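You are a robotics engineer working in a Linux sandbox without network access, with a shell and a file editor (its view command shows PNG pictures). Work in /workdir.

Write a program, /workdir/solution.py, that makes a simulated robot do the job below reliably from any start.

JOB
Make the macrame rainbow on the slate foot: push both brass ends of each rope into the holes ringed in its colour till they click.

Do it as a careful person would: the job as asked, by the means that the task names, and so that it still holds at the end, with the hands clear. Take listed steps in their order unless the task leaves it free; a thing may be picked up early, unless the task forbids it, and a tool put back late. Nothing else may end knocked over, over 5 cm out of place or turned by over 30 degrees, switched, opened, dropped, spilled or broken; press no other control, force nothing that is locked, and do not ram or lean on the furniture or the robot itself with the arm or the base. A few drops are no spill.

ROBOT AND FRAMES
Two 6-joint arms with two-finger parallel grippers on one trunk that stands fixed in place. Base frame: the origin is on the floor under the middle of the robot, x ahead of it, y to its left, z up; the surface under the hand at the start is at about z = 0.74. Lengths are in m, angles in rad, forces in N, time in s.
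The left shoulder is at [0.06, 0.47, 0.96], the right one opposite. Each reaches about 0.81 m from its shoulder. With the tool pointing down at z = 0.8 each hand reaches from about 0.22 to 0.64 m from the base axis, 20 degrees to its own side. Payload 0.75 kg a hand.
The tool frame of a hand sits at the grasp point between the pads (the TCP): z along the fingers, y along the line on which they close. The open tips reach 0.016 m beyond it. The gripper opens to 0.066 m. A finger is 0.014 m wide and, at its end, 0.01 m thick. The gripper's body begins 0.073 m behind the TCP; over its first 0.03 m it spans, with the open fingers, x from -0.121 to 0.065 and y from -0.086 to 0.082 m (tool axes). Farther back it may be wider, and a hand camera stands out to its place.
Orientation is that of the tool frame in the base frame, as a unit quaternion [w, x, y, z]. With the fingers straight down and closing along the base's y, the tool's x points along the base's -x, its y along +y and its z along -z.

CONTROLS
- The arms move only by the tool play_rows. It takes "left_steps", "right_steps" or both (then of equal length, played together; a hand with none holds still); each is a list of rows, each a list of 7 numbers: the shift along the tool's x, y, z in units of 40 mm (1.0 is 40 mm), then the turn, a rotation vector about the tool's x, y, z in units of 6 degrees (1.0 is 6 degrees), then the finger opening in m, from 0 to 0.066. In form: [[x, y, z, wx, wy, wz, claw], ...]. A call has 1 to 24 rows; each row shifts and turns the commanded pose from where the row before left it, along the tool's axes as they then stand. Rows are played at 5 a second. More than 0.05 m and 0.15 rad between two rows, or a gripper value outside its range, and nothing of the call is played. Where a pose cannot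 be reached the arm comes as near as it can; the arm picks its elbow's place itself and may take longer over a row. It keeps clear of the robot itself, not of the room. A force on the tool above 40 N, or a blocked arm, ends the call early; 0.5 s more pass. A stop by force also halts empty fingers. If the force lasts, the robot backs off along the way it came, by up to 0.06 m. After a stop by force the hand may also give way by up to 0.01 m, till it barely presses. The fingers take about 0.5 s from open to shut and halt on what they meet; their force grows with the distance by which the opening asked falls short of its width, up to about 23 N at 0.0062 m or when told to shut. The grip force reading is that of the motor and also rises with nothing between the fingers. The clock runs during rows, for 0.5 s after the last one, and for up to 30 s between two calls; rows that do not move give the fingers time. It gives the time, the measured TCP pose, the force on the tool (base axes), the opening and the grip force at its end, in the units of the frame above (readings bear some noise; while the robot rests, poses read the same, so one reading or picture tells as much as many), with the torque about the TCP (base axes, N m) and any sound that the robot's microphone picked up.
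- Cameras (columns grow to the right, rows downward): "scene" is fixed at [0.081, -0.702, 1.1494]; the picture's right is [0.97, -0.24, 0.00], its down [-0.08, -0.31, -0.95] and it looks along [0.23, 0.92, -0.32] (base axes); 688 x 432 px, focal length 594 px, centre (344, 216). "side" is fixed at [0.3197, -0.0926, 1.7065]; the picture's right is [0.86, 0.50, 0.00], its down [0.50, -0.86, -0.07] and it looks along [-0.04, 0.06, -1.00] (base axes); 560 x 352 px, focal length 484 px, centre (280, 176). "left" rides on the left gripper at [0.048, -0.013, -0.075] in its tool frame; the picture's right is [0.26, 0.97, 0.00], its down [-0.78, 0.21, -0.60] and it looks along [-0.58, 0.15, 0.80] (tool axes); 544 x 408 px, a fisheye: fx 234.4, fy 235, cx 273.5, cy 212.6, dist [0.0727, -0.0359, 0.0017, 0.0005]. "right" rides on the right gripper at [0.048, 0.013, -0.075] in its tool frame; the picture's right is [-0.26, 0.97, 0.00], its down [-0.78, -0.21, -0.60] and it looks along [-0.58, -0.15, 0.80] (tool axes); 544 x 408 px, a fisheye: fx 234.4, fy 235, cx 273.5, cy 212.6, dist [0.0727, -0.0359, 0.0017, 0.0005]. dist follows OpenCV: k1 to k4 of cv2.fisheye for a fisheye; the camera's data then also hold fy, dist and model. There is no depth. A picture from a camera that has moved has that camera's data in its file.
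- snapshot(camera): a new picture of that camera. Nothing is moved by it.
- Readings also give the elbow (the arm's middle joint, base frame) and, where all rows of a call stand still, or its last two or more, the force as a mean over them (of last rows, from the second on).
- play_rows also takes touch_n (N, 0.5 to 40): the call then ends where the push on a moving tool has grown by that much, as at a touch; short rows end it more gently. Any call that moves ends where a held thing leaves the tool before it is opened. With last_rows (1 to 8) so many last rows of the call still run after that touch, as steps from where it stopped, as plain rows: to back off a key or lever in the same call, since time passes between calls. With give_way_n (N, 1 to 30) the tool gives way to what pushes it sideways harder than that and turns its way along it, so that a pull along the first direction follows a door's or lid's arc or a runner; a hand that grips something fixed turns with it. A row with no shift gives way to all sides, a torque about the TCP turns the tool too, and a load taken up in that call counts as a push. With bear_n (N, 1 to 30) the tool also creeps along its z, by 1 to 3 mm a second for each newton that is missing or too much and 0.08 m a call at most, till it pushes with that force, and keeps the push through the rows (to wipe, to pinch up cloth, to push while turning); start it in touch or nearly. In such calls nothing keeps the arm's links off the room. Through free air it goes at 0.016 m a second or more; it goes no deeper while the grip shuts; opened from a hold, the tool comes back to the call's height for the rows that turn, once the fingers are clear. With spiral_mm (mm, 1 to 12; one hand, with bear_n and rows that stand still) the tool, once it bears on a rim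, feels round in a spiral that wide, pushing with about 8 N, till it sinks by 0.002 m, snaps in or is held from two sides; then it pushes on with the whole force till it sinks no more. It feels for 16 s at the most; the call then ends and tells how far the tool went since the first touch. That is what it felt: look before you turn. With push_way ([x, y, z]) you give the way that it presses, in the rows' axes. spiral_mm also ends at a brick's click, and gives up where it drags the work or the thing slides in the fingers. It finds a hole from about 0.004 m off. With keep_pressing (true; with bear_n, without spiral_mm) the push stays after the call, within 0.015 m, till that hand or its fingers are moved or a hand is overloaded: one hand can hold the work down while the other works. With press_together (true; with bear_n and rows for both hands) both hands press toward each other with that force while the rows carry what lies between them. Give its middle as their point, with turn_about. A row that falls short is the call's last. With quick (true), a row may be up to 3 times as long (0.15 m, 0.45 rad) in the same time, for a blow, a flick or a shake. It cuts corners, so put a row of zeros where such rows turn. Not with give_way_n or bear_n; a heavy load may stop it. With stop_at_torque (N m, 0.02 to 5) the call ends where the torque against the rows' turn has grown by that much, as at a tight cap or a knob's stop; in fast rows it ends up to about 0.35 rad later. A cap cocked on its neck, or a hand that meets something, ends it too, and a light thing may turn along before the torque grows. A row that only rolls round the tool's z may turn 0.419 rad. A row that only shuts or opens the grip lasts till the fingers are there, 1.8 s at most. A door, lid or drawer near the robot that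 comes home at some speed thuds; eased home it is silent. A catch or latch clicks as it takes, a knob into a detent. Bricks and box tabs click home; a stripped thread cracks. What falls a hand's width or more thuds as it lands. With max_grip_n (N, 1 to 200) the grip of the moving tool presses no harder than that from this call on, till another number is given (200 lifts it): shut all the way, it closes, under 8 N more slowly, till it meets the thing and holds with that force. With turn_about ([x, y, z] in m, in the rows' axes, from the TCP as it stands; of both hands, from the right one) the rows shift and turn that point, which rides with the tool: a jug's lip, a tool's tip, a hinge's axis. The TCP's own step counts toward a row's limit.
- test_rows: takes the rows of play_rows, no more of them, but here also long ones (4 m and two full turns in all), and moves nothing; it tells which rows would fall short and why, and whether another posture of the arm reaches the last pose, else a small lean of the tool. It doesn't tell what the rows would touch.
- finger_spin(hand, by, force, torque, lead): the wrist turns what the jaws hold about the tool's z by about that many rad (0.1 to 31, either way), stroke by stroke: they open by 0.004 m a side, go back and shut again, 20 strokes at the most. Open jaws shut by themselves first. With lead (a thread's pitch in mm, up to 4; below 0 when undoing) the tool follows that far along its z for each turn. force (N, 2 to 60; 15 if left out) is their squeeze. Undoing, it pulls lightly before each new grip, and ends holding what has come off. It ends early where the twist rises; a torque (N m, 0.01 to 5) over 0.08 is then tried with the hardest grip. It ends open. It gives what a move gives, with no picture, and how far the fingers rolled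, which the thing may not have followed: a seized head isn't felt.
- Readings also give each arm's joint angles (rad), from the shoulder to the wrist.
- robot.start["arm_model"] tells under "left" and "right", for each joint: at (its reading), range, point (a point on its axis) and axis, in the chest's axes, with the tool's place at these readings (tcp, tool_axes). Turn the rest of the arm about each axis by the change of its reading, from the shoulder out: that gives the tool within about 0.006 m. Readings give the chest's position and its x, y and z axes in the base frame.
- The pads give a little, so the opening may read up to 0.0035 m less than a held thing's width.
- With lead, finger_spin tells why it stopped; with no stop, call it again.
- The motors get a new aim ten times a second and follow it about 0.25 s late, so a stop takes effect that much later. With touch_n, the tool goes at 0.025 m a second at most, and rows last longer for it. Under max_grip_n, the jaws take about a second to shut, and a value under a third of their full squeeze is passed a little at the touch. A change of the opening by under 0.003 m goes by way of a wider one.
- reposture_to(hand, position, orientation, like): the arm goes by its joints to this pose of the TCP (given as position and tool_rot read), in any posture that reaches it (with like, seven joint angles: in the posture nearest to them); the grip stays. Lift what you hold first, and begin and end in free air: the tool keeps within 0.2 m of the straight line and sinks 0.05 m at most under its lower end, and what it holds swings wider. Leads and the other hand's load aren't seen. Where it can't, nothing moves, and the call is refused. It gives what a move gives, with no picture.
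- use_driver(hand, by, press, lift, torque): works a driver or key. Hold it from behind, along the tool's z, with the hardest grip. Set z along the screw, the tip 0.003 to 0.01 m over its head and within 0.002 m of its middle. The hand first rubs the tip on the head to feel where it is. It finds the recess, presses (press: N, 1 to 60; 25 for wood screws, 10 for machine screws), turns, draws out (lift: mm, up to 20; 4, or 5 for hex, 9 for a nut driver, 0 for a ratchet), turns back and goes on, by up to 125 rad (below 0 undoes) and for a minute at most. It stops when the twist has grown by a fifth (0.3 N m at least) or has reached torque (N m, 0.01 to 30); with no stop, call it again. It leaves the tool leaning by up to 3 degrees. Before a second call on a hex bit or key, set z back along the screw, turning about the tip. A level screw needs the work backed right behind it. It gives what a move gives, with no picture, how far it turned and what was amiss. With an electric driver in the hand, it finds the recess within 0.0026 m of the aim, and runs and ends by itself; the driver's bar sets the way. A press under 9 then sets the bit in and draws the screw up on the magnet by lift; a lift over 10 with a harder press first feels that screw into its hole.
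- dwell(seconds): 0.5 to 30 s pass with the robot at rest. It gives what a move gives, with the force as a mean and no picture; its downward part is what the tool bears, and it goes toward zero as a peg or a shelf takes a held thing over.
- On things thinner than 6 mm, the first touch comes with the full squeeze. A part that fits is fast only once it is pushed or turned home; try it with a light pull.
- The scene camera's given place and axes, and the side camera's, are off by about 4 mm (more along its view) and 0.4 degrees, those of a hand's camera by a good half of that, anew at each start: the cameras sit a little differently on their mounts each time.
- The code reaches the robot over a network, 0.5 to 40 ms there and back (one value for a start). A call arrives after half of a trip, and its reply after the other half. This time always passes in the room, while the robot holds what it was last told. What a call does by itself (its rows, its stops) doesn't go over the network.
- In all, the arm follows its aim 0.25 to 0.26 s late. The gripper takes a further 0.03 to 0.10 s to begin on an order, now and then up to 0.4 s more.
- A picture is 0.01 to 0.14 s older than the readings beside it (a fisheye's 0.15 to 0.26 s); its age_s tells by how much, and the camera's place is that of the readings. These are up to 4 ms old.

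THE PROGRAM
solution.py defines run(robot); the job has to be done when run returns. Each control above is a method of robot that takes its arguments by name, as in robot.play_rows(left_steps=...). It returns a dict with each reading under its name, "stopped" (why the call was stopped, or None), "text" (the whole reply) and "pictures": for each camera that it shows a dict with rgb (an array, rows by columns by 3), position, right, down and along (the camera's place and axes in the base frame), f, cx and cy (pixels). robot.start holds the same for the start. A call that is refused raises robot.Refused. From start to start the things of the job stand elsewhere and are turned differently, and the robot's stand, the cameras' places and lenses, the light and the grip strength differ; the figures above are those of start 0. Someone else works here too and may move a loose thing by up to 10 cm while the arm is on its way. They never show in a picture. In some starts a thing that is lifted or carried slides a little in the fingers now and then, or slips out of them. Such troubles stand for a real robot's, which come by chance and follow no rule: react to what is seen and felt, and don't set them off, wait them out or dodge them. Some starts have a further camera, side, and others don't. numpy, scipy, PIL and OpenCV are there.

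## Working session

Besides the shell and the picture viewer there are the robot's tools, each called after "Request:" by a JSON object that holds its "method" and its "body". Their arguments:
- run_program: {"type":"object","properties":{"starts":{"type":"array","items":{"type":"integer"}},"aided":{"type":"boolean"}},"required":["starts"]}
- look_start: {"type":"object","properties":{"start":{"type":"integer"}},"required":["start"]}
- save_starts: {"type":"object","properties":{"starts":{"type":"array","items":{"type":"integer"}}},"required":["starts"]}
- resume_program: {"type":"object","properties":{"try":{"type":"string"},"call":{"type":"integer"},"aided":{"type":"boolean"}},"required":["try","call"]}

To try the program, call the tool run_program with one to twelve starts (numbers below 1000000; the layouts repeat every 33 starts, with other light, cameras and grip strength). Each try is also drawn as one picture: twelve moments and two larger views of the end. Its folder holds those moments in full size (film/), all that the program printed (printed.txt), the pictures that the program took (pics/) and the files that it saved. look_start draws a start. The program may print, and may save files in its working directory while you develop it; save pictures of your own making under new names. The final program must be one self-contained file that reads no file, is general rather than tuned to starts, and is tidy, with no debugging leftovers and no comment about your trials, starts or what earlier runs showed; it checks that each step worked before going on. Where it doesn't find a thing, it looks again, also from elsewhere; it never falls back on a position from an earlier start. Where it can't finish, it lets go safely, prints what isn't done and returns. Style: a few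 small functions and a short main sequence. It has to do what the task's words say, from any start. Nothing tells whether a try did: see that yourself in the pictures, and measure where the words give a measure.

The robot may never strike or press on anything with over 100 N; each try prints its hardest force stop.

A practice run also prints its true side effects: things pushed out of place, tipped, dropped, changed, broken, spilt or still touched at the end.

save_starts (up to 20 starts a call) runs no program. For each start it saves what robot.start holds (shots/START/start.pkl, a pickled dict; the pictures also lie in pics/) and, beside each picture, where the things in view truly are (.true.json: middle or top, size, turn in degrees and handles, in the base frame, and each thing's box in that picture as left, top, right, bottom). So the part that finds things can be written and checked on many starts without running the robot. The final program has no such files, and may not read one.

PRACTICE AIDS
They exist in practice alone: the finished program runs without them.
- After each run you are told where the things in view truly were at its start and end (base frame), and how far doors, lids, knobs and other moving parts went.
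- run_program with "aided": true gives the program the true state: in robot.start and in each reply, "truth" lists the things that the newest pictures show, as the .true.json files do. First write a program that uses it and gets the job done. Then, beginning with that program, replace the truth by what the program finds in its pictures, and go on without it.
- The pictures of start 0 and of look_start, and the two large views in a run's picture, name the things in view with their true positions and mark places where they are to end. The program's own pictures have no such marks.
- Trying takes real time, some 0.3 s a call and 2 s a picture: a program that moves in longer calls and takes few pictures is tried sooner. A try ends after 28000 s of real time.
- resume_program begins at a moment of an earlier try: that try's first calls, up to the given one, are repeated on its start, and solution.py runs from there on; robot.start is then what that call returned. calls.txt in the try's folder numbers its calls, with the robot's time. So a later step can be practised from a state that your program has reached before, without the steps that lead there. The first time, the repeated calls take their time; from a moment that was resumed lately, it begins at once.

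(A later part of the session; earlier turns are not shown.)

```bash
cd /workdir; cat src/p1.py src/p2.py
```

```text
"""Plug the three ropes of a macrame rainbow into its slate foot, outermost first.

The right hand does the work, guided by its own camera. Every sight of the foot also
calibrates the arm, whose readings alone are too coarse for a 6 mm pin.
"""
import collections
import contextlib
import copy
import functools
import itertools

import cv2
import numpy as np
from scipy.sparse.csgraph import connected_components
from scipy.spatial import cKDTree
from scipy.spatial.transform import Rotation

# The work. The foot's frame lies in the middle of its top, with y along the row of holes.
TABLE, FOOT_TOP = 0.74, 0.772
FOOT_HALF = np.array([0.0375, 0.13, 0.016])
HOLE_OFFSET = {"red": 0.092, "yellow": 0.064, "blue": 0.036}
ROPE_LENGTH = {"red": 0.37, "yellow": 0.3, "blue": 0.19}
RING_RADIUS = 0.012
# A plug is placed by the middle of its ferrule and the direction of its pin.
FERRULE_RADIUS, FERRULE_HALF, PIN_RADIUS, PIN_TIP = 0.0075, 0.013, 0.003, 0.027

# The right arm.
SHOULDER = np.array([0.06, -0.47, 0.96])
UPPER_ARM, FOREARM, HAND, ELBOW_BEND = 0.30594, 0.3, 0.1997, 0.1974
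JOINT_LOW = np.array([-3.054, -1.815, 0.035, -3.054, -1.833, -3.054])
JOINT_HIGH = np.array([3.054, 1.222, 3.107, 3.054, 2.199, 3.054])
FINGER_TIP, WIDE_OPEN = 0.0165, 0.066
FINGER_COLOUR = np.array([47.3, 42.6, 38.8])
PLATFORM, PLATFORM_HALF = np.array([-0.1, 0, 0.807]), np.array([0.275, 0.8, 0.043])  # the arms stand on it
PLATFORM_EDGE = PLATFORM[0] + PLATFORM_HALF[0]
X, Y, Z = np.eye(3)


# ---------------------------------------------------------------- geometry

def unit(v):
    return v / (np.linalg.norm(v, axis=-1, keepdims=True) + 1e-12)


def pose(position=(0, 0, 0), axes=np.eye(3)):
    result = np.eye(4)
    result[:3, :3], result[:3, 3] = axes, position
    return result


def turn(vector):
    return cv2.Rodrigues(np.asarray(vector, float))[0]


def twist(six):
    return pose(six[:3], turn(six[3:]))


def twist_between(first, second):
    step = np.linalg.solve(first, second)
    return np.r_[step[:3, 3], Rotation.from_matrix(step[:3, :3]).as_rotvec()]


def to_world(frame, points):
    return points @ frame[:3, :3].T + frame[:3, 3]


def to_local(frame, points):
    return (points - frame[:3, 3]) @ frame[:3, :3]


def leaning(heading, tilt):
    """Tool axes with the fingers tilted from straight down towards a heading, camera below."""
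    return turn(Z * heading) @ turn(Y * (np.pi - tilt))


def grid(*ticks):
    return np.stack(np.meshgrid(*ticks, indexing="ij"), -1).reshape(-1, len(ticks))


def in_parts(function, rows, size):
    """Apply a function to so many rows at a time, which bounds the memory it needs."""
    return np.concatenate([function(part) for part in np.array_split(rows, len(rows) // size + 1)])


def slopes(function, at, step=1e-5):
    """The derivative of a function, with one last axis for its arguments."""
    base = function(at)
    return np.stack([(function(at + step * d) - base) / step for d in np.eye(len(at))], -1)


def forward(q):
    plane = turn(Z * q[0])
    forearm = plane @ turn(Y * (q[1] + q[2]))
    tool = forearm @ turn(Z * q[3]) @ turn(Y * q[4]) @ turn(Z * q[5])
    upper = plane @ turn(Y * (q[1] + ELBOW_BEND))
    return pose(SHOULDER + upper[:, 2] * UPPER_ARM + forearm[:, 2] * FOREARM + tool[:, 2] * HAND, tool)


def within_limits(q, margin=0.08):
    return np.all((q > JOINT_LOW + margin) & (q < JOINT_HIGH - margin))


def inverse(tool, wrist=1):
    """Joint angles for a tool pose with the wrist bent one way (1) or the other (-1), or None."""
    reach = tool[:3, 3] - tool[:3, 2] * HAND - SHOULDER
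    length = np.linalg.norm(reach)
    if not 0.15 < length < UPPER_ARM + FOREARM - 0.002:
        return None
    azimuth, pitch = np.arctan2(reach[1], reach[0]), np.arccos(reach[2] / length)
    upper = pitch - np.arccos((UPPER_ARM ** 2 + length ** 2 - FOREARM ** 2) / (2 * UPPER_ARM * length))
    fore = pitch + np.arccos((FOREARM ** 2 + length ** 2 - UPPER_ARM ** 2) / (2 * FOREARM * length))
    m = (turn(Z * azimuth) @ turn(Y * fore)).T @ tool[:3, :3]
    q = np.array([azimuth, upper - ELBOW_BEND, fore - upper + ELBOW_BEND,
                  np.arctan2(wrist * m[1, 2], wrist * m[0, 2]), wrist * np.arccos(np.clip(m[2, 2], -1, 1)),
                  np.arctan2(wrist * m[2, 1], -wrist * m[2, 0])])
    return q if within_limits(q, 0) else None


def finger_points(opening, side):
    """Points on one wedge-shaped finger, in the tool frame."""
    back, across, out = grid(np.r_[0:0.03:0.005, 0.03:0.091:0.012], [0, 0.5, 1], [0, 1]).T
    top = np.interp(back, [0, 0.055, 0.066], [0.008, 0.018, 0.029])
    bottom = np.interp(back, [0, 0.07], [-0.002, -0.029])
    thickness = np.where(out, np.interp(back, [0, 0.017, 0.06], [0.002, 0.01, 0.028]), 0.1 * back)
    return np.c_[bottom + across * (top - bottom), side * (opening / 2 + thickness), FINGER_TIP - back]


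# ---------------------------------------------------------------- pictures

def above(values, level, softness):
    return 0.5 + 0.5 * np.tanh((values - level) / (2 * softness))


def sample(image, pixels):
    """An image's values at pixel positions of any shape; zero outside."""
    flat = np.nan_to_num(pixels.reshape(-1, 2)).astype(np.float32)
    rows = np.resize(flat, (len(flat) // 1000 + 1, 1000, 2))
    return cv2.remap(image, rows, None, cv2.INTER_LINEAR).ravel()[:len(flat)].reshape(pixels.shape[:-1])


def channels(picture):
    return cv2.split(cv2.GaussianBlur(picture["rgb"].astype(np.float32), (0, 0), 0.6))


class View:
    """A picture of the hand camera, with its pose and how much each pixel looks like each material."""

    def __init__(self, picture, tool, seat, opening):
        self.picture, self.pose = picture, tool @ seat
        r, g, b = channels(picture)
        clear = cv2.circle(np.zeros_like(r), (round(picture["cx"]), round(picture["cy"])), 258, 1, -1)
        for side in (-1, 1):
            finger = self.project(to_local(seat, finger_points(opening, side)))
            cv2.fillConvexPoly(clear, cv2.convexHull(finger.round().astype(np.int32)), 0)
        corners = PLATFORM + PLATFORM_HALF * ((1, 1, 1), (1, -1, 1), (-1, -1, 1), (-1, 1, 1))
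        rim = np.vstack(np.linspace(corners, np.roll(corners, -1, 0), 60, axis=1))
        if self.pose[2, 3] > corners[0, 2] + 0.02:
            cv2.fillPoly(clear, [self.pixels(rim).round().astype(np.int32)], 0)
        warm, golden = np.log((r + 6) / (g + 6)), np.log((g + 6) / (b + 6))
        red = above(warm - np.maximum(golden - 0.3, 0), 0.45, 0.06)
        self.wood_level = float(np.median(np.r_[golden[(clear > 0) & (golden > 0.18) & (golden < 0.5)], 0.35]))
        self.goldness = cv2.morphologyEx(np.clip(golden, self.wood_level, 0.9) * (1 - red) + self.wood_level * red,
                                         cv2.MORPH_CLOSE, np.ones((3, 3)))
        self.grey = above(-golden, -0.2, 0.05) * above(-abs(warm), -0.25, 0.04)
        looks = {"red": red, "yellow": above(self.goldness, self.wood_level + 0.2, 0.04),
                 "blue": above(-warm, 0.2, 0.05), "slate": above(-golden, -0.12, 0.05) * above(-g, -135, 10),
                 "white": self.grey * above(g, 135, 10), "wood": above(golden, 0.2, 0.04) * above(g, 55, 8)}
        self.like = {"anything": clear, **{material: clear * look for material, look in looks.items()}}

    def project(self, points):
        """Pixels of points given in the camera's frame."""
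        lens, off_axis = self.picture, np.hypot(points[..., 0], points[..., 1]) + 1e-9
        angle = np.minimum(np.arctan2(off_axis, points[..., 2]), 1.5)
        scale = angle * np.polyval([*lens["dist"][::-1], 1], angle * angle) / off_axis
        return points[..., :2] * scale[..., None] * (lens["f"], lens["fy"]) + (lens["cx"] + 0.4, lens["cy"] + 0.4)

    def pixels(self, points):
        return self.project(to_local(self.pose, points))

    def shows(self, material, points):
        return sample(self.like[material], self.pixels(points))


def colour_gains(picture, seat):
    """Factors for red, green and blue that give the open fingers, and so all things, their usual colour."""
    fingers = picture["rgb"][View(picture, np.eye(4), seat, WIDE_OPEN).like["anything"] == 0]
    return FINGER_COLOUR / fingers[(fingers[:, 1] > 15) & (fingers[:, 1] < 90)].mean(0)


@functools.lru_cache(maxsize=1)
def edge_images(view):
    """For each kind of edge: what lies inside, what lies outside, and what drops across it."""
    r, g, b = channels(view.picture)
    like, gold, dark = view.like, above(view.goldness, view.wood_level + 0.2, 0.04), above(-r, -95, 10)
    return {"red": (like["red"], view.grey, r - g), "blue": (like["blue"], view.grey, b - r),
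            "yellow": (like["yellow"], view.grey, (r + g) / 2 - b), "slate": (like["slate"], like["wood"], -r),
            "brass": (gold, 1 - gold, -b), "finger": (dark, 1 - dark, -r)}


def find_edges(view, pixels, normals, materials, width):
    """How far out along each normal the edge of its material lies, and whether there is one."""
    steps = np.arange(-width - 2, width + 2.1, 0.5)
    lines = pixels[:, None] + normals[:, None] * steps[:, None]
    offsets, found = np.zeros(len(pixels)), np.zeros(len(pixels), bool)
    for material in set(materials):
        mine = materials == material
        inside, outside, level = (sample(image, lines[mine]) for image in edge_images(view)[material])
        agrees = inside[:, :-8] * outside[:, 8:]
        drop = np.maximum(level[:, 3:-5] - level[:, 5:-3], 0)
        best = (agrees * drop * np.exp(-0.5 * (steps[4:-4] / width) ** 2))[:, 1:-1].argmax(1) + 1
        row = np.arange(len(best))
        before, peak, after = drop[row, best - 1], drop[row, best], drop[row, best + 1]
        between = np.clip(0.5 * (before - after) / np.minimum(before - 2 * peak + after, -1e-3), -1, 1)
        offsets[mine] = steps[4:-4][best] + 0.5 * between
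        found[mine] = (agrees[row, best] > 0.35) & (peak > 4)
    return offsets, found


def fit_outline(view, outline, materials, prior, widest):
    """Fit a model to the picture's edges, searching ever more narrowly.

    outline(x) gives three rows of points in the camera's frame: on the model's outline, a
    little along it, and a little inside it. Returns x, its covariance and which points fit.
    """
    x, information = np.zeros(len(prior)), np.linalg.inv(prior)
    for width in [w for w in (30, 20, 12, 8, 5) if w <= widest] + [3, 2]:
        pixels, along, inside = view.project(outline(x))
        normals = unit((along - pixels)[:, ::-1] * (1, -1))
        normals *= np.sign(((pixels - inside) * normals).sum(1))[:, None]
        offsets, found = find_edges(view, pixels, normals, materials, width)
        jacobian = slopes(lambda at: (view.project(outline(at)[0]) * normals).sum(1), x)
        start, spread = x, max(0.5, width / 4)
        for _ in range(5):
            miss = jacobian @ (x - start) - offsets
            weights = found / (spread ** 2 + miss ** 2) / 4
            covariance = np.linalg.inv(jacobian.T @ (jacobian * weights[:, None]) + information)
            x = x - covariance @ (jacobian.T @ (weights * miss) + information @ x)
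    return x, covariance, found & (abs(miss) < 1)


# ---------------------------------------------------------------- the foot

def foot_outline(eye):
    """The rings and the foot's silhouette as seen from a place, both in the foot's frame."""
    rows, materials = [], []
    for colour, offset in HOLE_OFFSET.items():
        for side, angle in grid([-1, 1], np.arange(20) * np.pi / 10):
            out = np.array([np.cos(angle), np.sin(angle), 0])
            rows.append([side * offset * Y + RING_RADIUS * out + 0.0004 * Z, np.cross(out, Z), -out])
            materials.append(colour)
    eye, bevelled = eye + FOOT_HALF[2] * Z, FOOT_HALF - (0.0002, 0, 0.001)
    for axis in range(3):
        for signs in grid([-1, 1], [-1, 1]):
            corner = np.insert(signs, axis, 0)
            if np.sum(eye * corner > FOOT_HALF) == 1:
                for t in np.arange(0.006 - FOOT_HALF[axis], FOOT_HALF[axis] - 0.004, 0.008):
                    direction = np.eye(3)[axis]
                    rows.append([corner * bevelled + t * direction - FOOT_HALF[2] * Z, direction, -corner])
                    materials.append("slate")
    points, along, inward = np.swapaxes(rows, 0, 1)
    return np.array([points, points + 1e-4 * along, points + 1e-3 * inward]), np.array(materials)


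def fingertip_outline():
    """The outline of the wide-open fingertips as the hand camera sees it, in the tool frame."""
    corners = np.array([(11, 9.9, 0.2), (8.2, 0.4, 17), (-1.9, 0.2, 16.2), (-8.4, 2, -0.9)]) / 1000 + Y * WIDE_OPEN / 2
    rows = []
    for path in (corners, corners * (1, -1, 1)):
        for start, end in zip(path, path[1:]):
            for t in np.linspace(0.2, 0.8, 7):
                point = start + t * (end - start)
                rows.append([point, point + 0.01 * (end - start), point + 0.05 * (path.mean(0) - point)])
    return np.swapaxes(rows, 0, 1)


def search_foot(view):
    """Where the row of rings best matches the picture: (x, y, yaw) and the match, 0 to 1."""
    xs, ys = np.arange(0.25, 0.72, 0.003), np.arange(-0.5, 0.3, 0.003)
    plane = grid(xs, ys, [FOOT_TOP]).reshape(len(xs), len(ys), 3)
    seen = {m: cv2.blur(view.shows(m, plane), (5, 5)) for m in (*HOLE_OFFSET, "slate")}
    marks = [(c, 0, s * d) for c, d in HOLE_OFFSET.items() for s in (-1, 1)]
    marks += [("slate", x, y) for x, y in grid([-0.025, 0.025], [-0.1, 0, 0.1])] + [("slate", 0, 0)]
    best = (None, 0)
    for yaw in np.radians(np.arange(-90, 90, 3)):
        rings, slate = 0, 0
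        for material, x, y in marks:
            shift = (turn(Z * yaw) @ (x, y, 0))[:2] / 0.003
            moved = np.roll(seen[material], -shift.round().astype(int), (0, 1))
            rings, slate = (rings, slate + moved / 7) if material == "slate" else (rings + moved / 6, slate)
        match = rings * slate
        i, j = np.unravel_index(match.argmax(), match.shape)
        if match[i, j] > best[1]:
            best = (np.array([xs[i], ys[j], yaw]), match[i, j])
    return best


class Calibration:
    """A Kalman filter over the joint offsets, the camera's seat, the hand's passing error and the foot."""
    JOINTS, SEAT, PASSING, FOOT = slice(0, 6), slice(6, 12), slice(12, 18), slice(18, 21)
    PASSING_SPREAD = np.repeat([0.0012, 0.006], 3)

    def __init__(self, mount):
        self.mount, self.x, self.q = mount, np.zeros(21), np.zeros(6)
        self.cov = np.diag(np.r_[[0.03] * 6, [0.0023] * 3, [0.003] * 3, self.PASSING_SPREAD, [1] * 3] ** 2)

    def hand(self, q, x=None):
        x = self.x if x is None else x
        return forward(q + x[self.JOINTS]) @ twist(x[self.PASSING])

    def seat(self, x=None):
        return self.mount @ twist((self.x if x is None else x)[self.SEAT])

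    def foot(self, x=None):
        place = (self.x if x is None else x)[self.FOOT]
        return pose((*place[:2], FOOT_TOP), turn(Z * place[2]))

    def joints_for(self, tool, wrist):
        q = inverse(tool @ np.linalg.inv(twist(self.x[self.PASSING])), wrist)
        return None if q is None else q - self.x[self.JOINTS]

    def bring(self, q, point, place):
        """These joints with shoulder and elbow moved so that a point of the hand comes to a place, or None."""
        def miss(at):
            return to_world(self.hand(at), point) - place

        q = np.clip(q, JOINT_LOW + 0.1, JOINT_HIGH - 0.1)
        for _ in range(5):
            q = q - np.r_[np.linalg.solve(slopes(miss, q)[:, :3], miss(q)), 0, 0, 0]
        return q if np.linalg.norm(miss(q)) < 0.002 and within_limits(q) and q[2] > ELBOW_BEND + 0.2 else None

    def seat_known(self):
        return np.trace(self.cov[6:9, 6:9]) < 0.0012 ** 2

    def foot_known(self):
        return self.cov[18, 18] < 0.5

    def moved_to(self, q):
        """The passing error is forgotten as the arm moves."""
        keep = np.ones(21)
        keep[self.PASSING] = np.exp(-0.05 - np.linalg.norm(q - self.q))
        self.x, self.cov, self.q = self.x * keep, self.cov * np.outer(keep, keep), q
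        self.cov[self.PASSING, self.PASSING] += np.diag((1 - keep[self.PASSING] ** 2) * self.PASSING_SPREAD ** 2)

    def doubt_foot(self, distance):
        self.cov[self.FOOT, self.FOOT] += np.diag(np.array([distance, distance, 6 * distance]) ** 2)

    def place_foot(self, place):
        self.x[self.FOOT] = place
        self.cov[self.FOOT, :] = self.cov[:, self.FOOT] = 0
        self.doubt_foot(0.03)

    def learn(self, view, camera, points, materials, slack):
        """Update from the outline of a thing, camera(x) being the camera's pose in that thing's frame."""
        expected = camera(self.x)
        jacobian = slopes(lambda x: twist_between(expected, camera(x)), self.x)
        prior = jacobian @ self.cov @ jacobian.T
        widest = 8 + 300 * np.sqrt(np.trace(prior[:3, :3])) / np.linalg.norm(expected[:3, 3])
        shift, posterior, fits = fit_outline(
            view, lambda x: to_local(expected @ twist(x), points), materials, prior, widest)
        if fits.sum() >= 25 and np.sum(fits & (materials != "slate")) >= 10:
            gain = self.cov @ jacobian.T @ np.linalg.inv(prior)
            for _ in range(2):
                self.x = self.x + gain @ twist_between(camera(self.x), expected @ twist(shift))
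            self.cov = self.cov - (1 - slack) * gain @ (prior - posterior) @ gain.T
        view.pose = self.hand(self.q) @ self.seat()
        return fits

    def sight_fingers(self, view):
        points = fingertip_outline()
        self.learn(view, self.seat, points, np.full(points.shape[1], "finger"), 0.02)

    def sight_foot(self, view):
        """Returns how many of the 120 points on the six rings fit the picture."""
        def camera(x):
            return np.linalg.solve(self.foot(x), self.hand(self.q, x) @ self.seat(x))

        return self.learn(view, camera, *foot_outline(camera(self.x)[:3, 3]), 0)[:120].sum()

    def track_foot(self, view):
        """Sight the foot, and search the whole picture for it if few of its rings are where they were."""
        fitting = self.sight_foot(view) if self.foot_known() else 0
        place, match = search_foot(view) if fitting < 45 else (None, 0)
        if match > 0.15:
            afresh = copy.deepcopy(self)
            afresh.place_foot(place)
            if afresh.sight_foot(view) > max(fitting + 20, 45):
                self.x, self.cov = afresh.x, afresh.cov
        view.pose = self.hand(self.q) @ self.seat()


# ---------------------------------------------------------------- the plugs

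class Plug:
    def __init__(self, centre, axis, colour=None, score=0):
        self.centre, self.axis, self.colour, self.score = centre, unit(axis), colour, score

    def seen_from(self, frame):
        return Plug(to_local(frame, self.centre), self.axis @ frame[:3, :3], self.colour, self.score)

    def tip(self):
        return self.centre + PIN_TIP * self.axis

    def frame(self, sideways):
        x = unit(np.cross(sideways, self.axis))
        return pose(self.centre, np.column_stack([x, np.cross(self.axis, x), self.axis]))

    def distance(self, points, behind=FERRULE_HALF):
        """How far points lie from the plug's centre line."""
        along = np.clip((points - self.centre) @ self.axis, -behind, PIN_TIP)
        return np.linalg.norm(points - self.centre - along[:, None] * self.axis, axis=1)


# Test points on a plug's silhouette, in mm: place along the axis, place sideways, bulge of an end
# face seen obliquely, and the outward normal (along, sideways). Ferrule, shoulders, pin, tip.
SILHOUETTE = np.array([(t, s * 7.5, 0, 0, s) for t in (-10, 0, 10) for s in (-1, 1)]
                      + [(13, s * 5.8, 4.8, 1, 0) for s in (-1, 1)]
                      + [(23, s * 3, 0, 0, s) for s in (-1, 1)] + [(24, 0, 0, 1, 0)])


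def match_plugs(view, colour, centres, axes, margin):
    """For guessed plugs: how well they fit, with a rope of this colour behind, and how much this view counts."""
    ray = unit(centres - view.pose[:3, 3])
    cosine = np.sum(axes * ray, 1)[:, None]
    sine, along = np.sqrt(1 - cosine ** 2), unit(axes - cosine * ray)
    origin = view.pixels(centres)
    steps = np.stack([view.pixels(centres + 0.01 * way) - view.pixels(centres - 0.01 * way)
                      for way in (along, np.cross(ray, along))], 1) / 20

    def at(image, t, w):
        return sample(image, origin[:, None] + np.stack(np.broadcast_arrays(t, w), -1) @ steps)

    t, w, bulge, normal_t, normal_w = SILHOUETTE.T
    t = t * sine + bulge * abs(cosine) + 3 * (w == 0)
    inner, outer = (at(view.goldness, t + m * normal_t, w + m * normal_w) for m in (-margin - 0.5, margin))
    edges = np.clip((inner - outer) / (0.5 * (inner - view.wood_level) + 0.1), 0.03, 1)
    pin = np.prod(edges[:, 8:], 1) ** (1 / 3)
    body = at(view.like["yellow"], np.array([-9, -9, 0, 0, 9, 9]) * sine, np.tile([-4, 4], 3)).mean(1)
    fit = np.sqrt(pin * body) * (0.5 * edges[:, :6].mean(1) + 0.25 * edges[:, 6:8].mean(1) + 0.25 * pin)
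    behind = -13 * sine - 7.5 * abs(cosine) - np.array([1, 1, 4, 4]) - margin
    rope = at(view.like[colour], behind, np.tile([-2.5, 2.5], 2)).mean(1)
    nearness = 0.2 / np.linalg.norm(centres - view.pose[:3, 3], axis=1)
    return fit, rope, (nearness * sine[:, 0] * at(view.like["anything"], t, w).mean(1) ** 2) ** 2


def score_plugs(views, colour, centres, axes, margin):
    """The views' joint vote on guessed plugs, with a slight preference for those that lie on the table."""
    fits, ropes, counts = np.swapaxes([match_plugs(view, colour, centres, axes, margin) for view in views], 0, 1)
    fit, rope = (np.sum(values * counts, 0) / (counts.sum(0) + 0.1) for values in (fits, ropes))
    lowest = centres[:, 2] - np.maximum(FERRULE_RADIUS * np.hypot(*axes.T[:2]) + FERRULE_HALF * abs(axes[:, 2]),
                                        -PIN_TIP * axes[:, 2])
    lying = np.exp(-((lowest - TABLE) / 0.003) ** 2 - (axes[:, 2] / 0.1) ** 2)
    return (fit * np.minimum(0.5 + 0.5 * rope, 2 * rope) * (1 + 0.06 * lying)
            - 30 * np.maximum(TABLE - 0.001 - lowest, 0))


def score_plug(views, plug):
    return score_plugs(views, plug.colour, plug.centre[None], plug.axis[None], 1.5)[0]


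def refine_plug(views, plug, spread=0.003):
    """Improve a guess by drawing ever tighter clouds of guesses round the best ones."""
    random = np.random.default_rng(0)
    cloud = np.r_[plug.centre, plug.axis] + random.normal(size=(400, 6)) * np.repeat([spread, 0.15], 3)
    for margin in (2.5, 2.5, 2, 2, 1.5, 1.5, 1.5, 1.5):
        cloud[:, 3:] = unit(cloud[:, 3:])
        best = cloud[np.argsort(-score_plugs(views, plug.colour, cloud[:, :3], cloud[:, 3:], margin))[:40]]
        cloud = random.multivariate_normal(best.mean(0), 1.5 * np.cov(best.T), 400)
    plug = Plug(best[:, :3].mean(0), best[:, 3:].mean(0), plug.colour)
    plug.score = score_plug(views, plug)
    return plug


def sidestep(view, plug, sideways):
    """How far to one side of its expected place a close view shows a plug."""
    steps = grid(np.linspace(-0.004, 0.004, 17), np.linspace(-0.003, 0.003, 7))
    centres = plug.centre + steps @ [sideways, plug.axis]
    scores = score_plugs([view], plug.colour, centres, np.tile(plug.axis, (len(steps), 1)), 1)
    return sideways * steps[scores > scores.max() - 0.06, 0].mean() * (scores.max() > 0.45)


def golden_places(views):
    """The places over the table that most views show as brass or yellow rope."""
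    blurred = [cv2.blur(view.like["yellow"], (5, 5)) for view in views]

    def golden_ones(cells):
        golden = seen = 0
        for view, image in zip(views, blurred):
            pixels = view.pixels(cells)
            golden, seen = golden + sample(image, pixels), seen + sample(view.like["anything"], pixels)
        return cells[(golden > 1.2) & (golden > 0.55 * seen)]

    heights = TABLE + np.arange(0.0075, 0.13, 0.006)
    return in_parts(golden_ones, grid(np.arange(0.12, 0.68, 0.004), np.arange(-0.55, 0.25, 0.004), heights), 30000)


def guess_plugs(views, colour):
    """Many rough guesses: golden places with a short golden stub on one side and the rope on the other."""
    number = np.arange(200)
    rise, angle = (number + 0.5) / 140 - 1, number * np.pi * (3 - np.sqrt(5))
    ways = np.c_[np.sqrt(1 - rise ** 2) * np.cos(angle), np.sqrt(1 - rise ** 2) * np.sin(angle), rise]

    def hints(cells):
        hint = np.zeros((len(cells), len(ways)), np.float32)
        for view in views:
            body, pin, beyond = (view.shows("yellow", cells[:, None] + t * ways) for t in (-0.006, 0.019, 0.034))
            hint += body * pin * (1 - beyond) * view.shows(colour, cells[:, None] - 0.022 * ways)
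        return hint

    places = golden_places(views)
    place, way = np.divmod(np.argsort(-in_parts(hints, places, 150), axis=None)[:30000], len(ways))
    return places[place], ways[way]


def find_plugs(views, colour, least=0.5):
    """The plugs of one rope whose bare pins these views show, the surest first."""
    centres, axes = guess_plugs(views, colour)
    scores = score_plugs(views, colour, centres, axes, 3)
    plugs = []
    while len(scores) and scores.max() > 0.6 * least and len(plugs) < 12:
        best = scores.argmax()
        plugs.append(refine_plug(views, Plug(centres[best], axes[best], colour)))
        scores[(np.linalg.norm(centres - centres[best], axis=1) < 0.014) & (axes @ axes[best] > 0.5)] = 0
    found = []
    for plug in sorted(plugs, key=lambda p: -p.score):
        apart = [np.linalg.norm([plug.centre - p.centre, plug.tip() - p.tip()], axis=1) for p in found]
        if plug.score > least and all(centres > 0.014 and tips > 0.008 for centres, tips in apart):
            found.append(plug)
    return found


def plug_outline(plug):
    """The outline of a plug given in the camera's frame, seen from about its side."""
    side = unit(np.cross(plug.axis, plug.centre))
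    near = np.cross(plug.axis, side)
    rows = []
    # Rims: place along the axis, radius, the end they face, and the angles at which they show.
    for t, radius, end, angles in ((PIN_TIP, 0.0018, 1, (-40, -15, 15, 40)),
                                   (FERRULE_HALF, 0.0068, 1, (-66, -56, -46, -38, 38, 46, 56, 66)),
                                   (-FERRULE_HALF, 0.0068, -1, (-75, -66, 66, 75))):
        middle = plug.centre + t * plug.axis
        bulge = end * np.sign(plug.axis @ middle) * near
        rows += [[middle + radius * (np.cos(a) * bulge + np.sin(a) * side), np.cos(a) * side - np.sin(a) * bulge,
                  -end * plug.axis] for a in np.radians(angles)]
    for radius, span in ((FERRULE_RADIUS, (-0.0115, 0.0115, 20)), (PIN_RADIUS, (0.016, 0.024, 5))):
        rows += [[plug.centre + t * plug.axis + s * radius * side, plug.axis, -s * side]
                 for t, s in grid(np.linspace(*span), [-1, 1])]
    points, along, inward = np.swapaxes(rows, 0, 1)
    return np.array([points, points + 1e-4 * along, points + 1e-3 * inward])


def measure_held(view, seat, guess, slides=(0, -0.004, 0.004)):
    """The plug between the fingers, in the tool frame; its score is the share of its outline that fits."""
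    def moved(x):
        return Plug(guess.centre * (1, 0, 1) + x[:3], turn((x[3], x[4], 0)) @ (guess.axis * (1, 0, 1)), guess.colour)

    materials = np.full(plug_outline(guess).shape[1], "brass")
    prior = np.diag(np.array([0.002, 0.00005, 0.002, 0.012, 0.12]) ** 2)
    options = []
    for slide, pitch in grid(slides, [0, -0.14, 0.14]):
        start = np.r_[slide * guess.axis, 0, pitch]
        x, _, fits = fit_outline(view, lambda x: plug_outline(moved(start + x).seen_from(seat)), materials, prior, 8)
        options.append((fits.mean(), start + x))
    best = max(share for share, _ in options)
    plug = moved(np.median([x for share, x in options if share > best - 0.03], 0))
    plug.score = best
    return plug
```

```bash
cd /workdir; cat src/p3.py
```

```text
# ---------------------------------------------------------------- keeping clear

def box_points(low, high):
    return grid(*(np.linspace(a, b, int((b - a) / 0.016) + 2) for a, b in zip(low, high)))


# The gripper's rail, camera, bracket and wrist motor, in the tool frame.
HAND_BODY = np.vstack([box_points(*box) for box in (
    ((-0.038, -0.08, -0.108), (0.028, 0.08, -0.073)), ((0.042, 0.002, -0.1), (0.065, 0.024, -0.08)),
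    ((-0.121, -0.025, -0.135), (-0.06, 0.025, -0.09)), ((-0.04, -0.04, -0.23), (0.04, 0.04, -0.13)))])
# The card leans back on a stand. Its frame lies in the centre of the printed arches, with x level and backwards.
CARD_SLOPE, CARD_NORMAL = np.array([0.483, 0, 0.876]), np.array([-0.876, 0, 0.483])
CARD_BULK, CARD_HALF = np.array([0.0235, 0, 0.0205]), np.array([0.049, 0.1, 0.0635])
SIGHT_LINE = unit(np.array([-0.12, -0.12, 1]))


def box_distance(points, half):
    beyond = abs(points) - half
    return np.linalg.norm(np.maximum(beyond, 0), axis=1) + np.minimum(beyond.max(1), 0)


def hand_points(opening):
    return np.vstack([finger_points(opening, -1), finger_points(opening, 1), HAND_BODY])


def find_card(views):
    """The pose of the card, found by its print of three arches over a dark bar; or None."""
    angles = np.linspace(0, np.pi, 9)[:, None]
    arch = np.cos(angles) * Y + np.sin(angles) * CARD_SLOPE
    marks = {"red": 0.0615 * arch, "yellow": 0.0427 * arch, "blue": 0.024 * arch, "white": 0.052 * arch,
             "slate": 0.08 * np.cos(angles) * Y - 0.0335 * CARD_SLOPE}
    places = grid(np.arange(0.2, 0.68, 0.003), np.arange(-0.45, 0.45, 0.003), [TABLE + 0.043])
    places = places[sum(view.shows("white", places) * view.shows("slate", places + marks["slate"][4])
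                        for view in views) > 0.3]
    best = (0.3, None)
    for yaw in np.radians(np.arange(-60, 61, 4)) if len(places) else ():
        axes = turn(Z * yaw)
        match = sum(np.mean([view.shows(material, places[:, None] + points @ axes.T).mean(1)
                             for material, points in marks.items()], 0) ** 2 for view in views)
        if match.max() > best[0]:
            best = (match.max(), pose(places[match.argmax()], axes))
    return best[1]


def find_ropes(views):
    """The places over the table that most views show as rope or brass, by colour; brass counts as yellow."""
    def solid_ones(cells):
        votes = np.zeros((len(cells), 4), np.float32)
        for view in views:
            pixels = view.pixels(cells)
            votes += np.column_stack([sample(view.like[material], pixels) for material in (*HOLE_OFFSET, "anything")])
            keep = votes[:, 3] - votes[:, :3].sum(1) < 1.5
            cells, votes = cells[keep], votes[keep]
        return np.c_[cells, votes[:, :3].argmax(1)][votes[:, :3].sum(1) > np.maximum(0.72 * votes[:, 3], 1.5)]

    heights = TABLE + np.arange(0.006, 0.17, 0.005)
    solid = in_parts(solid_ones, grid(np.arange(0.14, 0.66, 0.004), np.arange(-0.5, 0.22, 0.004), heights), 30000)
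    return {colour: flattened(solid[solid[:, 3] == k, :3]) for k, colour in enumerate(HOLE_OFFSET)}


def flattened(cells):
    """Views from above make a lying rope look tall; drop the places just over it."""
    height = cells[:, 2] - TABLE
    lying = cKDTree(np.vstack([cells[height < 0.008, :2], np.zeros(2)]))
    return cells[(height < 0.013) | (height > 0.06) | (lying.query(cells[:, :2])[0] > 0.013)]


def lies_across(views, colour, other, cells):
    """Whether another rope shows in the gaps of the rope that lies in these places."""
    xs, ys = (np.arange(low - 0.06, high + 0.06, 0.002) for low, high in zip(cells.min(0)[:2], cells.max(0)[:2]))
    plane = grid(xs, ys, [TABLE + 0.009]).reshape(len(xs), len(ys), 3)
    disc, areas = cv2.getStructuringElement(cv2.MORPH_ELLIPSE, (15, 15)), []
    for view in views:
        bridged = cv2.erode(cv2.morphologyEx(view.shows(colour, plane), cv2.MORPH_CLOSE, disc), np.ones((2, 2)))
        areas.append(np.sum((bridged > 0.5) & (view.shows(other, plane) > 0.5)))
    return np.median(areas) > 12


def follow_rope(plug, ends, ropes):
    """The likeliest of many paths along a lying rope, from this plug to the other end if that was seen.

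    At a cost, the path may pass unseen under another rope or under the platform.
    """
    trees = [cKDTree(np.vstack([*cells, [plug.centre] * 5])[:, :2]) for cells in ([ropes[plug.colour]], ropes.values())]
    paths, ways, costs = plug.centre[None, None, :2], np.arctan2(-plug.axis[1:2], -plug.axis[:1]), np.zeros(1)
    turns = np.linspace(-0.9, 0.9, 13)
    for _ in np.arange(0.02, ROPE_LENGTH[plug.colour], 0.01):
        ways, paths = (ways[:, None] + turns).ravel(), np.repeat(paths, len(turns), 0)
        places = paths[:, -1] + 0.01 * np.c_[np.cos(ways), np.sin(ways)]
        off_own, off_any = ((tree.query(places, 5)[0].mean(1) / 0.005) ** 2 for tree in trees)
        unseen = np.where(places[:, 0] < PLATFORM_EDGE + 0.015, 1.5, 6.25)
        costs = (costs[:, None] + turns ** 2).ravel() + np.min([off_own, 1 + off_any, unseen], 0)
        order = np.argsort(costs)
        distinct = np.unique(np.c_[places / 0.004, ways / 0.25][order].round(), axis=0, return_index=True)[1]
        keep = order[np.sort(distinct)[:300]]
        paths, ways, costs = np.concatenate([paths, places[:, None]], 1)[keep], ways[keep], costs[keep]
    last = np.c_[paths[:, -1], np.full(len(paths), plug.centre[2])]
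    for end in ends:
        costs += 9 * (plug.distance(last, 0.06) < end.distance(last, 0.06) - 0.005)
    return paths[costs.argmin()]


def gaps_within(path):
    """The distances between each point of a path and those well behind it."""
    return np.linalg.norm(path[:, None] - path, axis=2) + np.tri(len(path), k=7)


def bends_left(path, cells):
    """Whether a lying rope bends to the left along this path.

    Where its bend is hidden, the path runs on or back on itself; then the side on which the rest lies decides.
    """
    steps = np.diff(path, axis=0) @ (1, 1j)
    bend = np.angle(steps[1:] / steps[:-1]).sum()
    if abs(bend) > 1.2 and np.mean(gaps_within(path).min(1) < 0.008) < 0.16:
        return bend > 0
    gaps, nearest = cKDTree(path[:2 * len(path) // 5]).query(cells[:, :2])
    leftward = ((cells[:, :2] - path[nearest]) @ (1, 1j) / steps[nearest]).imag
    return np.sign(leftward[(gaps > 0.012) & (gaps < 0.12)]).sum() > 0


def crosses_on_top(views, colour, path):
    """Whether a rope's first leg lies over its second. At a crossing the shading runs along the upper one."""
    gaps = gaps_within(path)
    legs = list(np.unravel_index(gaps.argmin(), gaps.shape))
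    ways = np.c_[unit(np.gradient(path, axis=0)[legs]), [0, 0]]
    if gaps.min() > 0.007 or abs(np.cross(*ways)[2]) < 0.4:
        return False
    patch = np.r_[path[legs].mean(0), TABLE + 0.02] + grid(*[np.linspace(-0.007, 0.007, 8)] * 2, [0])
    roughness = np.zeros(2)
    for view in views[-3:]:  # the closest ones
        brightness = channels(view.picture)[0]
        ahead, behind = (sample(brightness, view.pixels(patch + step * ways[:, None])) for step in (0.002, -0.002))
        roughness += abs(ahead - behind) @ view.shows(colour, patch)
    return roughness[0] < 0.75 * roughness[1]


def lower_ends(views, ends, ropes):
    """The ends of a lying rope, less one whose leg lies on top where the rope crosses itself."""
    return [end for end in ends if not crosses_on_top(views, end.colour, follow_rope(end, ends, ropes))] or ends


class Room:
    """What the hand has to keep clear of: table, platform, foot, card and the plugs already seated.

    `unsure` is the hole, if any, where a plug may have been left short of its click, `regrips` counts the fresh
    holds taken there, and `unclicked` holds the holes given up on. `tried` holds the tool poses of the grasps
    tried since the last plug went home.
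    """

    def __init__(self, calibration):
        self.calibration, self.card, self.unsure, self.tried = calibration, None, None, []
        self.seated, self.unclicked, self.regrips = {colour: set() for colour in HOLE_OFFSET}, set(), 0

    def mark_seated(self, colour, side, clicked=True):
        self.seated[colour].add(side)
        self.unclicked = self.unclicked - {(colour, side)} if clicked else self.unclicked | {(colour, side)}
        self.unsure, self.tried = None, []

    def hole(self, colour, side):
        return to_world(self.calibration.foot(), side * HOLE_OFFSET[colour] * Y)

    def distances(self, points):
        """Distances of points from the table and from each of the other things."""
        on_foot = to_local(self.calibration.foot(), points)
        gaps = [points[:, 2] - TABLE, box_distance(on_foot + FOOT_HALF[2] * Z, FOOT_HALF),
                box_distance(points - PLATFORM, PLATFORM_HALF)]
        if self.card is not None:
            on_card = to_local(self.card, points)
            gaps.append(np.maximum(box_distance(on_card - CARD_BULK, CARD_HALF), on_card @ CARD_NORMAL) - 0.008)
        for colour, sides in self.seated.items():
            for side in sides:
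                x, y, z = (on_foot - side * HOLE_OFFSET[colour] * Y).T
                gaps.append(np.hypot(np.hypot(x, y), np.maximum(z - 0.035, 0)) - FERRULE_RADIUS)
        return np.array(gaps)

    def gaps(self, points):
        """Distances of points from the table, and from the nearest other thing."""
        distances = self.distances(points)
        return distances[0], distances[1:].min(0)

    def on_open_table(self, cells, height):
        return cells[(cells[:, 2] < TABLE + height) & (self.gaps(cells)[1] > 0.005)]

    def lying_part(self, cells):
        """The largest connected part of a rope's places that lies on the open table, if there is one."""
        cells = self.on_open_table(cells, 0.024)
        if len(cells) < 20:
            return cells[:0]
        tree = cKDTree(cells)
        labels = connected_components(tree.sparse_distance_matrix(tree, 0.009, output_type="coo_matrix"))[1]
        return cells[labels == np.bincount(labels).argmax()]

    def clearance(self, tools, opening):
        points = hand_points(opening)
        return min(np.min(self.gaps(to_world(tool, points))) for tool in tools)

    def from_arches(self, points, ends=1):
        """How far points stay out of the space that the arches take up, once so many ends are seated."""
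        if sum(map(len, self.seated.values())) + bool(self.unsure) < ends:
            return 1
        return box_distance(to_local(self.calibration.foot(), points), np.array([0.02, 0.1, 0.14])).min()

    def behind_arch(self, tool):
        """Whether the fingers come from behind a finished arch, which they would catch on their way to the front."""
        tips, roots = to_local(self.calibration.foot(), to_world(tool, np.outer([0, -0.07], Z)))
        return len(max(self.seated.values(), key=len)) == 2 and abs(tips[1]) < FOOT_HALF[1] and roots[0] > -0.01

    def leeway(self, tool, opening, give=0):
        """The hand's distances from each thing and from the arches, which may give so far."""
        points = to_world(tool, hand_points(opening))
        return np.r_[self.distances(points).min(1), self.from_arches(points) + give]

    def repetition(self, tool):
        """How much a grasp resembles those already tried, about 1 for each that is the same."""
        return sum(np.exp(-np.sum((twist_between(tool, tried) / np.repeat([0.015, 0.5], 3)) ** 2))
                   for tried in self.tried)


# ---------------------------------------------------------------- the arm

class Trouble(Exception):
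    """A step did not work; the hand lets go and the plug is tried afresh."""


def quaternion(tool):
    return np.roll(Rotation.from_matrix(tool[:3, :3]).as_quat(), 1).tolist()


def shifted(tool, shift):
    return pose(tool[:3, 3] + shift, tool[:3, :3])


def rows_between(start, end, opening, step=0.02):
    """Rows for play_rows that lead straight from one commanded pose to another."""
    shift, rotation = np.split(twist_between(start, end), 2)
    count = int(max(np.linalg.norm(shift) / step, np.linalg.norm(rotation) / 0.1)) + 1
    return [[*(shift @ turn(rotation * k / count) / count / 0.04), *(np.degrees(rotation) / count / 6), opening]
            for k in range(count)]


def strides(start, end, longest):
    return np.linspace(start, end, int(np.abs(end - start).max() / longest) + 2)[1:]


def joint_stops(start, end, longest=1.2):
    """Strides between two postures. None ends with the wrist straight, where the posture would be ambiguous."""
    stops = strides(start, end, longest)
    stops[:, 4] = np.copysign(np.maximum(abs(stops[:, 4]), 0.12), stops[:, 4])
    return stops


def park_left_hand(robot):
    w, *xyz = robot.start["left_tool_rot"]
    start = pose(robot.start["left_position"], Rotation.from_quat([*xyz, w]).as_matrix())
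    rows = rows_between(start, pose((0.3, 0.45, 1.1), start[:3, :3]), WIDE_OPEN, 0.035)
    robot.play_rows(left_steps=np.array(rows).tolist())


class Arm:
    """The right arm. Poses are true ones; commands and readings pass through the calibration.

    Each joint trails its command by its sag, and by its friction in the way it last moved.
    """
    FRICTION = np.array([4, 11, 7.5, 3, 3, 4.5]) / 1000
    NEAR_ENOUGH = np.array([0.7, 0.8, 1, 2, 2, 4]) / 1000

    def __init__(self, robot):
        self.robot, self.opening, self.clicked = robot, WIDE_OPEN, False
        self.read(robot.start)
        picture = robot.start["pictures"]["right"]
        axes = Rotation.from_matrix(np.column_stack([picture[way] for way in ("right", "down", "along")]))
        self.calibration = Calibration(np.linalg.solve(forward(self.q), pose(picture["position"], axes.as_matrix())))
        self.room, self.gains = Room(self.calibration), colour_gains(picture, self.calibration.mount)
        self.command, self.sag, self.strain, self.friction = self.q, np.zeros(6), np.zeros(6), self.FRICTION

    def read(self, reply):
        """Take in a reply. The position is read more finely than the joints, so it refines them."""
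        q = np.delete(reply["right_joint angles"], 2)
        jacobian = slopes(lambda at: forward(at)[:3, 3], q)
        self.q = q + np.linalg.pinv(jacobian) @ (reply["right_position"] - forward(q)[:3, 3])
        self.width = reply["right_opening"]
        self.clicked |= "snap" in str(reply.get("heard"))
        return reply

    @property
    def tool(self):
        return self.calibration.hand(self.q)

    @property
    def wrist(self):
        return 1 if self.q[4] > 0 else -1

    def joints(self, tool):
        q = self.calibration.joints_for(tool, self.wrist)
        if q is None:
            raise Trouble("out of reach")
        return q

    def look(self):
        picture = self.robot.snapshot(camera="right")["pictures"]["right"]
        picture = {**picture, "rgb": cv2.transform(np.ascontiguousarray(picture["rgb"]), np.diag(self.gains))}
        self.calibration.moved_to(self.q)
        view = View(picture, self.tool, self.calibration.seat(), max(self.width, 0))
        if self.width > WIDE_OPEN - 0.001 and not self.calibration.seat_known():
            self.calibration.sight_fingers(view)
        self.calibration.track_foot(view)
        return view

    def aim(self, q):
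        self.strain = np.clip(self.strain + (q - self.command) / self.friction, -1, 1)
        self.command = q

    def play(self, stops=(), still=2, step=0.02, **options):
        """Lead the command straight through these joint angles, then rest."""
        rows = []
        for q in stops:
            rows += rows_between(forward(self.command), forward(q), self.opening, step)
            self.aim(q)
        rows += [[0, 0, 0, 0, 0, 0, self.opening]] * still
        for first in range(0, len(rows), 24):
            reply = self.robot.play_rows(right_steps=np.array(rows[first:first + 24], float).tolist(), **options)
            if self.read(reply)["stopped"] or "out of reach" in reply["text"]:
                self.relax()
                raise Trouble("the arm fell short: " + (reply["stopped"] or "out of reach"))

    def set_joints(self, q):
        tool = forward(q)
        reply = self.robot.reposture_to(hand="right", position=tool[:3, 3].tolist(), orientation=quaternion(tool),
                                        like=np.insert(q, 2, 0).tolist())
        self.aim(q)
        return self.read(reply)

    def relax(self):
        """Put the command where the arm is, which takes all load off the hand."""
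        self.set_joints(self.q + self.sag)
        self.strain = np.zeros(6)

    def follow(self, path):
        """Pass through these joint angles in free air; by rows where a move by the joints is refused."""
        for goal in path:
            goal = goal + self.sag + np.sign(goal - self.q) * self.friction
            for q in joint_stops(self.command, goal):
                try:
                    stopped = self.set_joints(q)["stopped"]
                except self.robot.Refused:
                    stopped = self.play(strides(self.command, q, 0.07), step=0.04)
                if stopped or np.abs(self.q - q).max() > 0.3:
                    self.relax()
                    raise Trouble("the arm fell short: " + (stopped or "it took another posture"))
        self.play(still=1)
        self.sag = self.command - self.q - self.strain * self.friction

    def grip(self, opening):
        self.opening = opening
        self.play(still=3)

    def glide(self, tool, step=0.02):
        """Move straight to a pose. Joints that turn back are first led across their friction."""
        miss = self.joints(tool) - self.q
        moving = abs(miss) > self.NEAR_ENOUGH
        taut = self.command + moving * (np.sign(miss) - self.strain) * self.friction
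        self.play([taut, taut + moving * miss], step=step)

    def settle(self, tool, tolerance=0.0006):
        """Close in on a pose in free air, learning the friction from the joints that turn back."""
        for attempt in range(7):
            before = self.strain
            self.glide(tool, 0.008)
            if attempt:
                short = (self.joints(tool) - self.q) * (self.strain - before) / 2
                self.friction = np.clip(self.friction + 0.3 * short, 0.5 * self.FRICTION, 1.7 * self.FRICTION)
            if np.linalg.norm(self.tool[:3, 3] - tool[:3, 3]) < tolerance:
                return

    def route(self, tool, wrist, least_height=0):
        """The postures on the way to a pose: direct if the way is clear, else up, over and down; or None."""
        goal = self.calibration.joints_for(tool, wrist) if wrist else None
        if goal is None:
            return None
        for room, give in ((0.027, 0), (0.012, 0), (0.012, 0.02), (0.006, 0.02)):
            for inward, height in grid([0, 0.06, 0.12], np.maximum([0, 0.95, 1.0, 1.06], least_height)):
                up, over = self.raised(self.q, height, inward), self.raised(goal, height, max(inward - 0.06, 0))
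                stops = [self.q, up, over, goal]
                if all(q is not None for q in stops) and self.path_is_clear(stops, room, give):
                    return [q for q, after in zip(stops[1:], stops[2:])
                            if min(np.abs(q - after).max(), np.abs(q - self.q).max()) > 0.02] + [goal]
        return None

    def swing(self, tool, wrist, least_height=0):
        route = self.route(tool, wrist, least_height)
        if route is None:
            raise Trouble("no clear way for the hand")
        self.follow(route)

    def raised(self, q, height, inward=0):
        """This posture lifted to a height, drawn towards the shoulder and tilted as far as reach needs; or None."""
        tool = self.calibration.hand(q)
        lift, way = max(height - tool[2, 3], 0) * Z, unit((SHOULDER - tool[:3, 3]) * (1, 1, 0))
        for distance in np.arange(inward, 0.2, 0.02):
            goal = shifted(tool, lift + distance * way)
            lifted = self.calibration.joints_for(goal, np.sign(q[4]))
            if lifted is None or not within_limits(lifted) or np.abs(lifted - q).max() > 1.5:
                lifted = self.calibration.bring(q, np.zeros(3), goal[:3, 3])
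            if lifted is not None:
                return lifted
        return None

    def rise(self, height):
        q = self.raised(self.q, height)
        if q is None:
            raise Trouble("out of reach")
        self.follow([q])

    def path_is_clear(self, stops, room, give):
        for first, second in zip(stops, stops[1:]):
            way = [first, *joint_stops(first, second)]
            way = np.vstack([first, *(strides(*pair, 0.06) for pair in zip(way, way[1:]))])
            gaps = np.array([self.room.leeway(self.calibration.hand(q), self.width, give) for q in way])
            if np.any(gaps < np.minimum(gaps[[0, -1]].min(0), room) - 0.002):
                return False
        return True

    def choose_wrist(self, tools, wrists=(1, -1)):
        """The wrist's bend that reaches all these poses well, preferably the present one; or None."""
        options = []
        for wrist in wrists:
            path = [self.calibration.joints_for(tool, wrist) for tool in tools]
            reached = all(q is not None and abs(q[4]) > 0.25 and within_limits(q) for q in path)
            if reached and np.ptp(path, axis=0).max() < 1.2:
                options.append((np.abs(path[0] - self.q).max() + 1.5 * (wrist != self.wrist) - 0.5 * wrist, wrist))
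        return min(options)[1] if options else None

    def view_of(self, target, heading, tilt, distance):
        """Look at a place, leaning towards the shoulder as far as reach needs; None if the hand cannot get there."""
        for lean, back in grid(np.arange(0, 0.8, 0.1), [0, 0.05]):
            axes = turn(lean * unit(np.cross(target - SHOULDER, Z))) @ leaning(np.radians(heading), np.radians(tilt))
            tool = pose(target - axes @ (self.calibration.mount[:3, 3] + (distance + back) * SIGHT_LINE), axes)
            wrist = self.choose_wrist([tool])
            if self.room.leeway(tool, self.opening).min() > 0.03 and (route := self.route(tool, wrist)):
                self.follow(route)
                return self.look()
        return None

    def views_of(self, target, sights):
        views = [self.view_of(np.asarray(target), *sight) for sight in sights]
        return [view for view in views if view]
```

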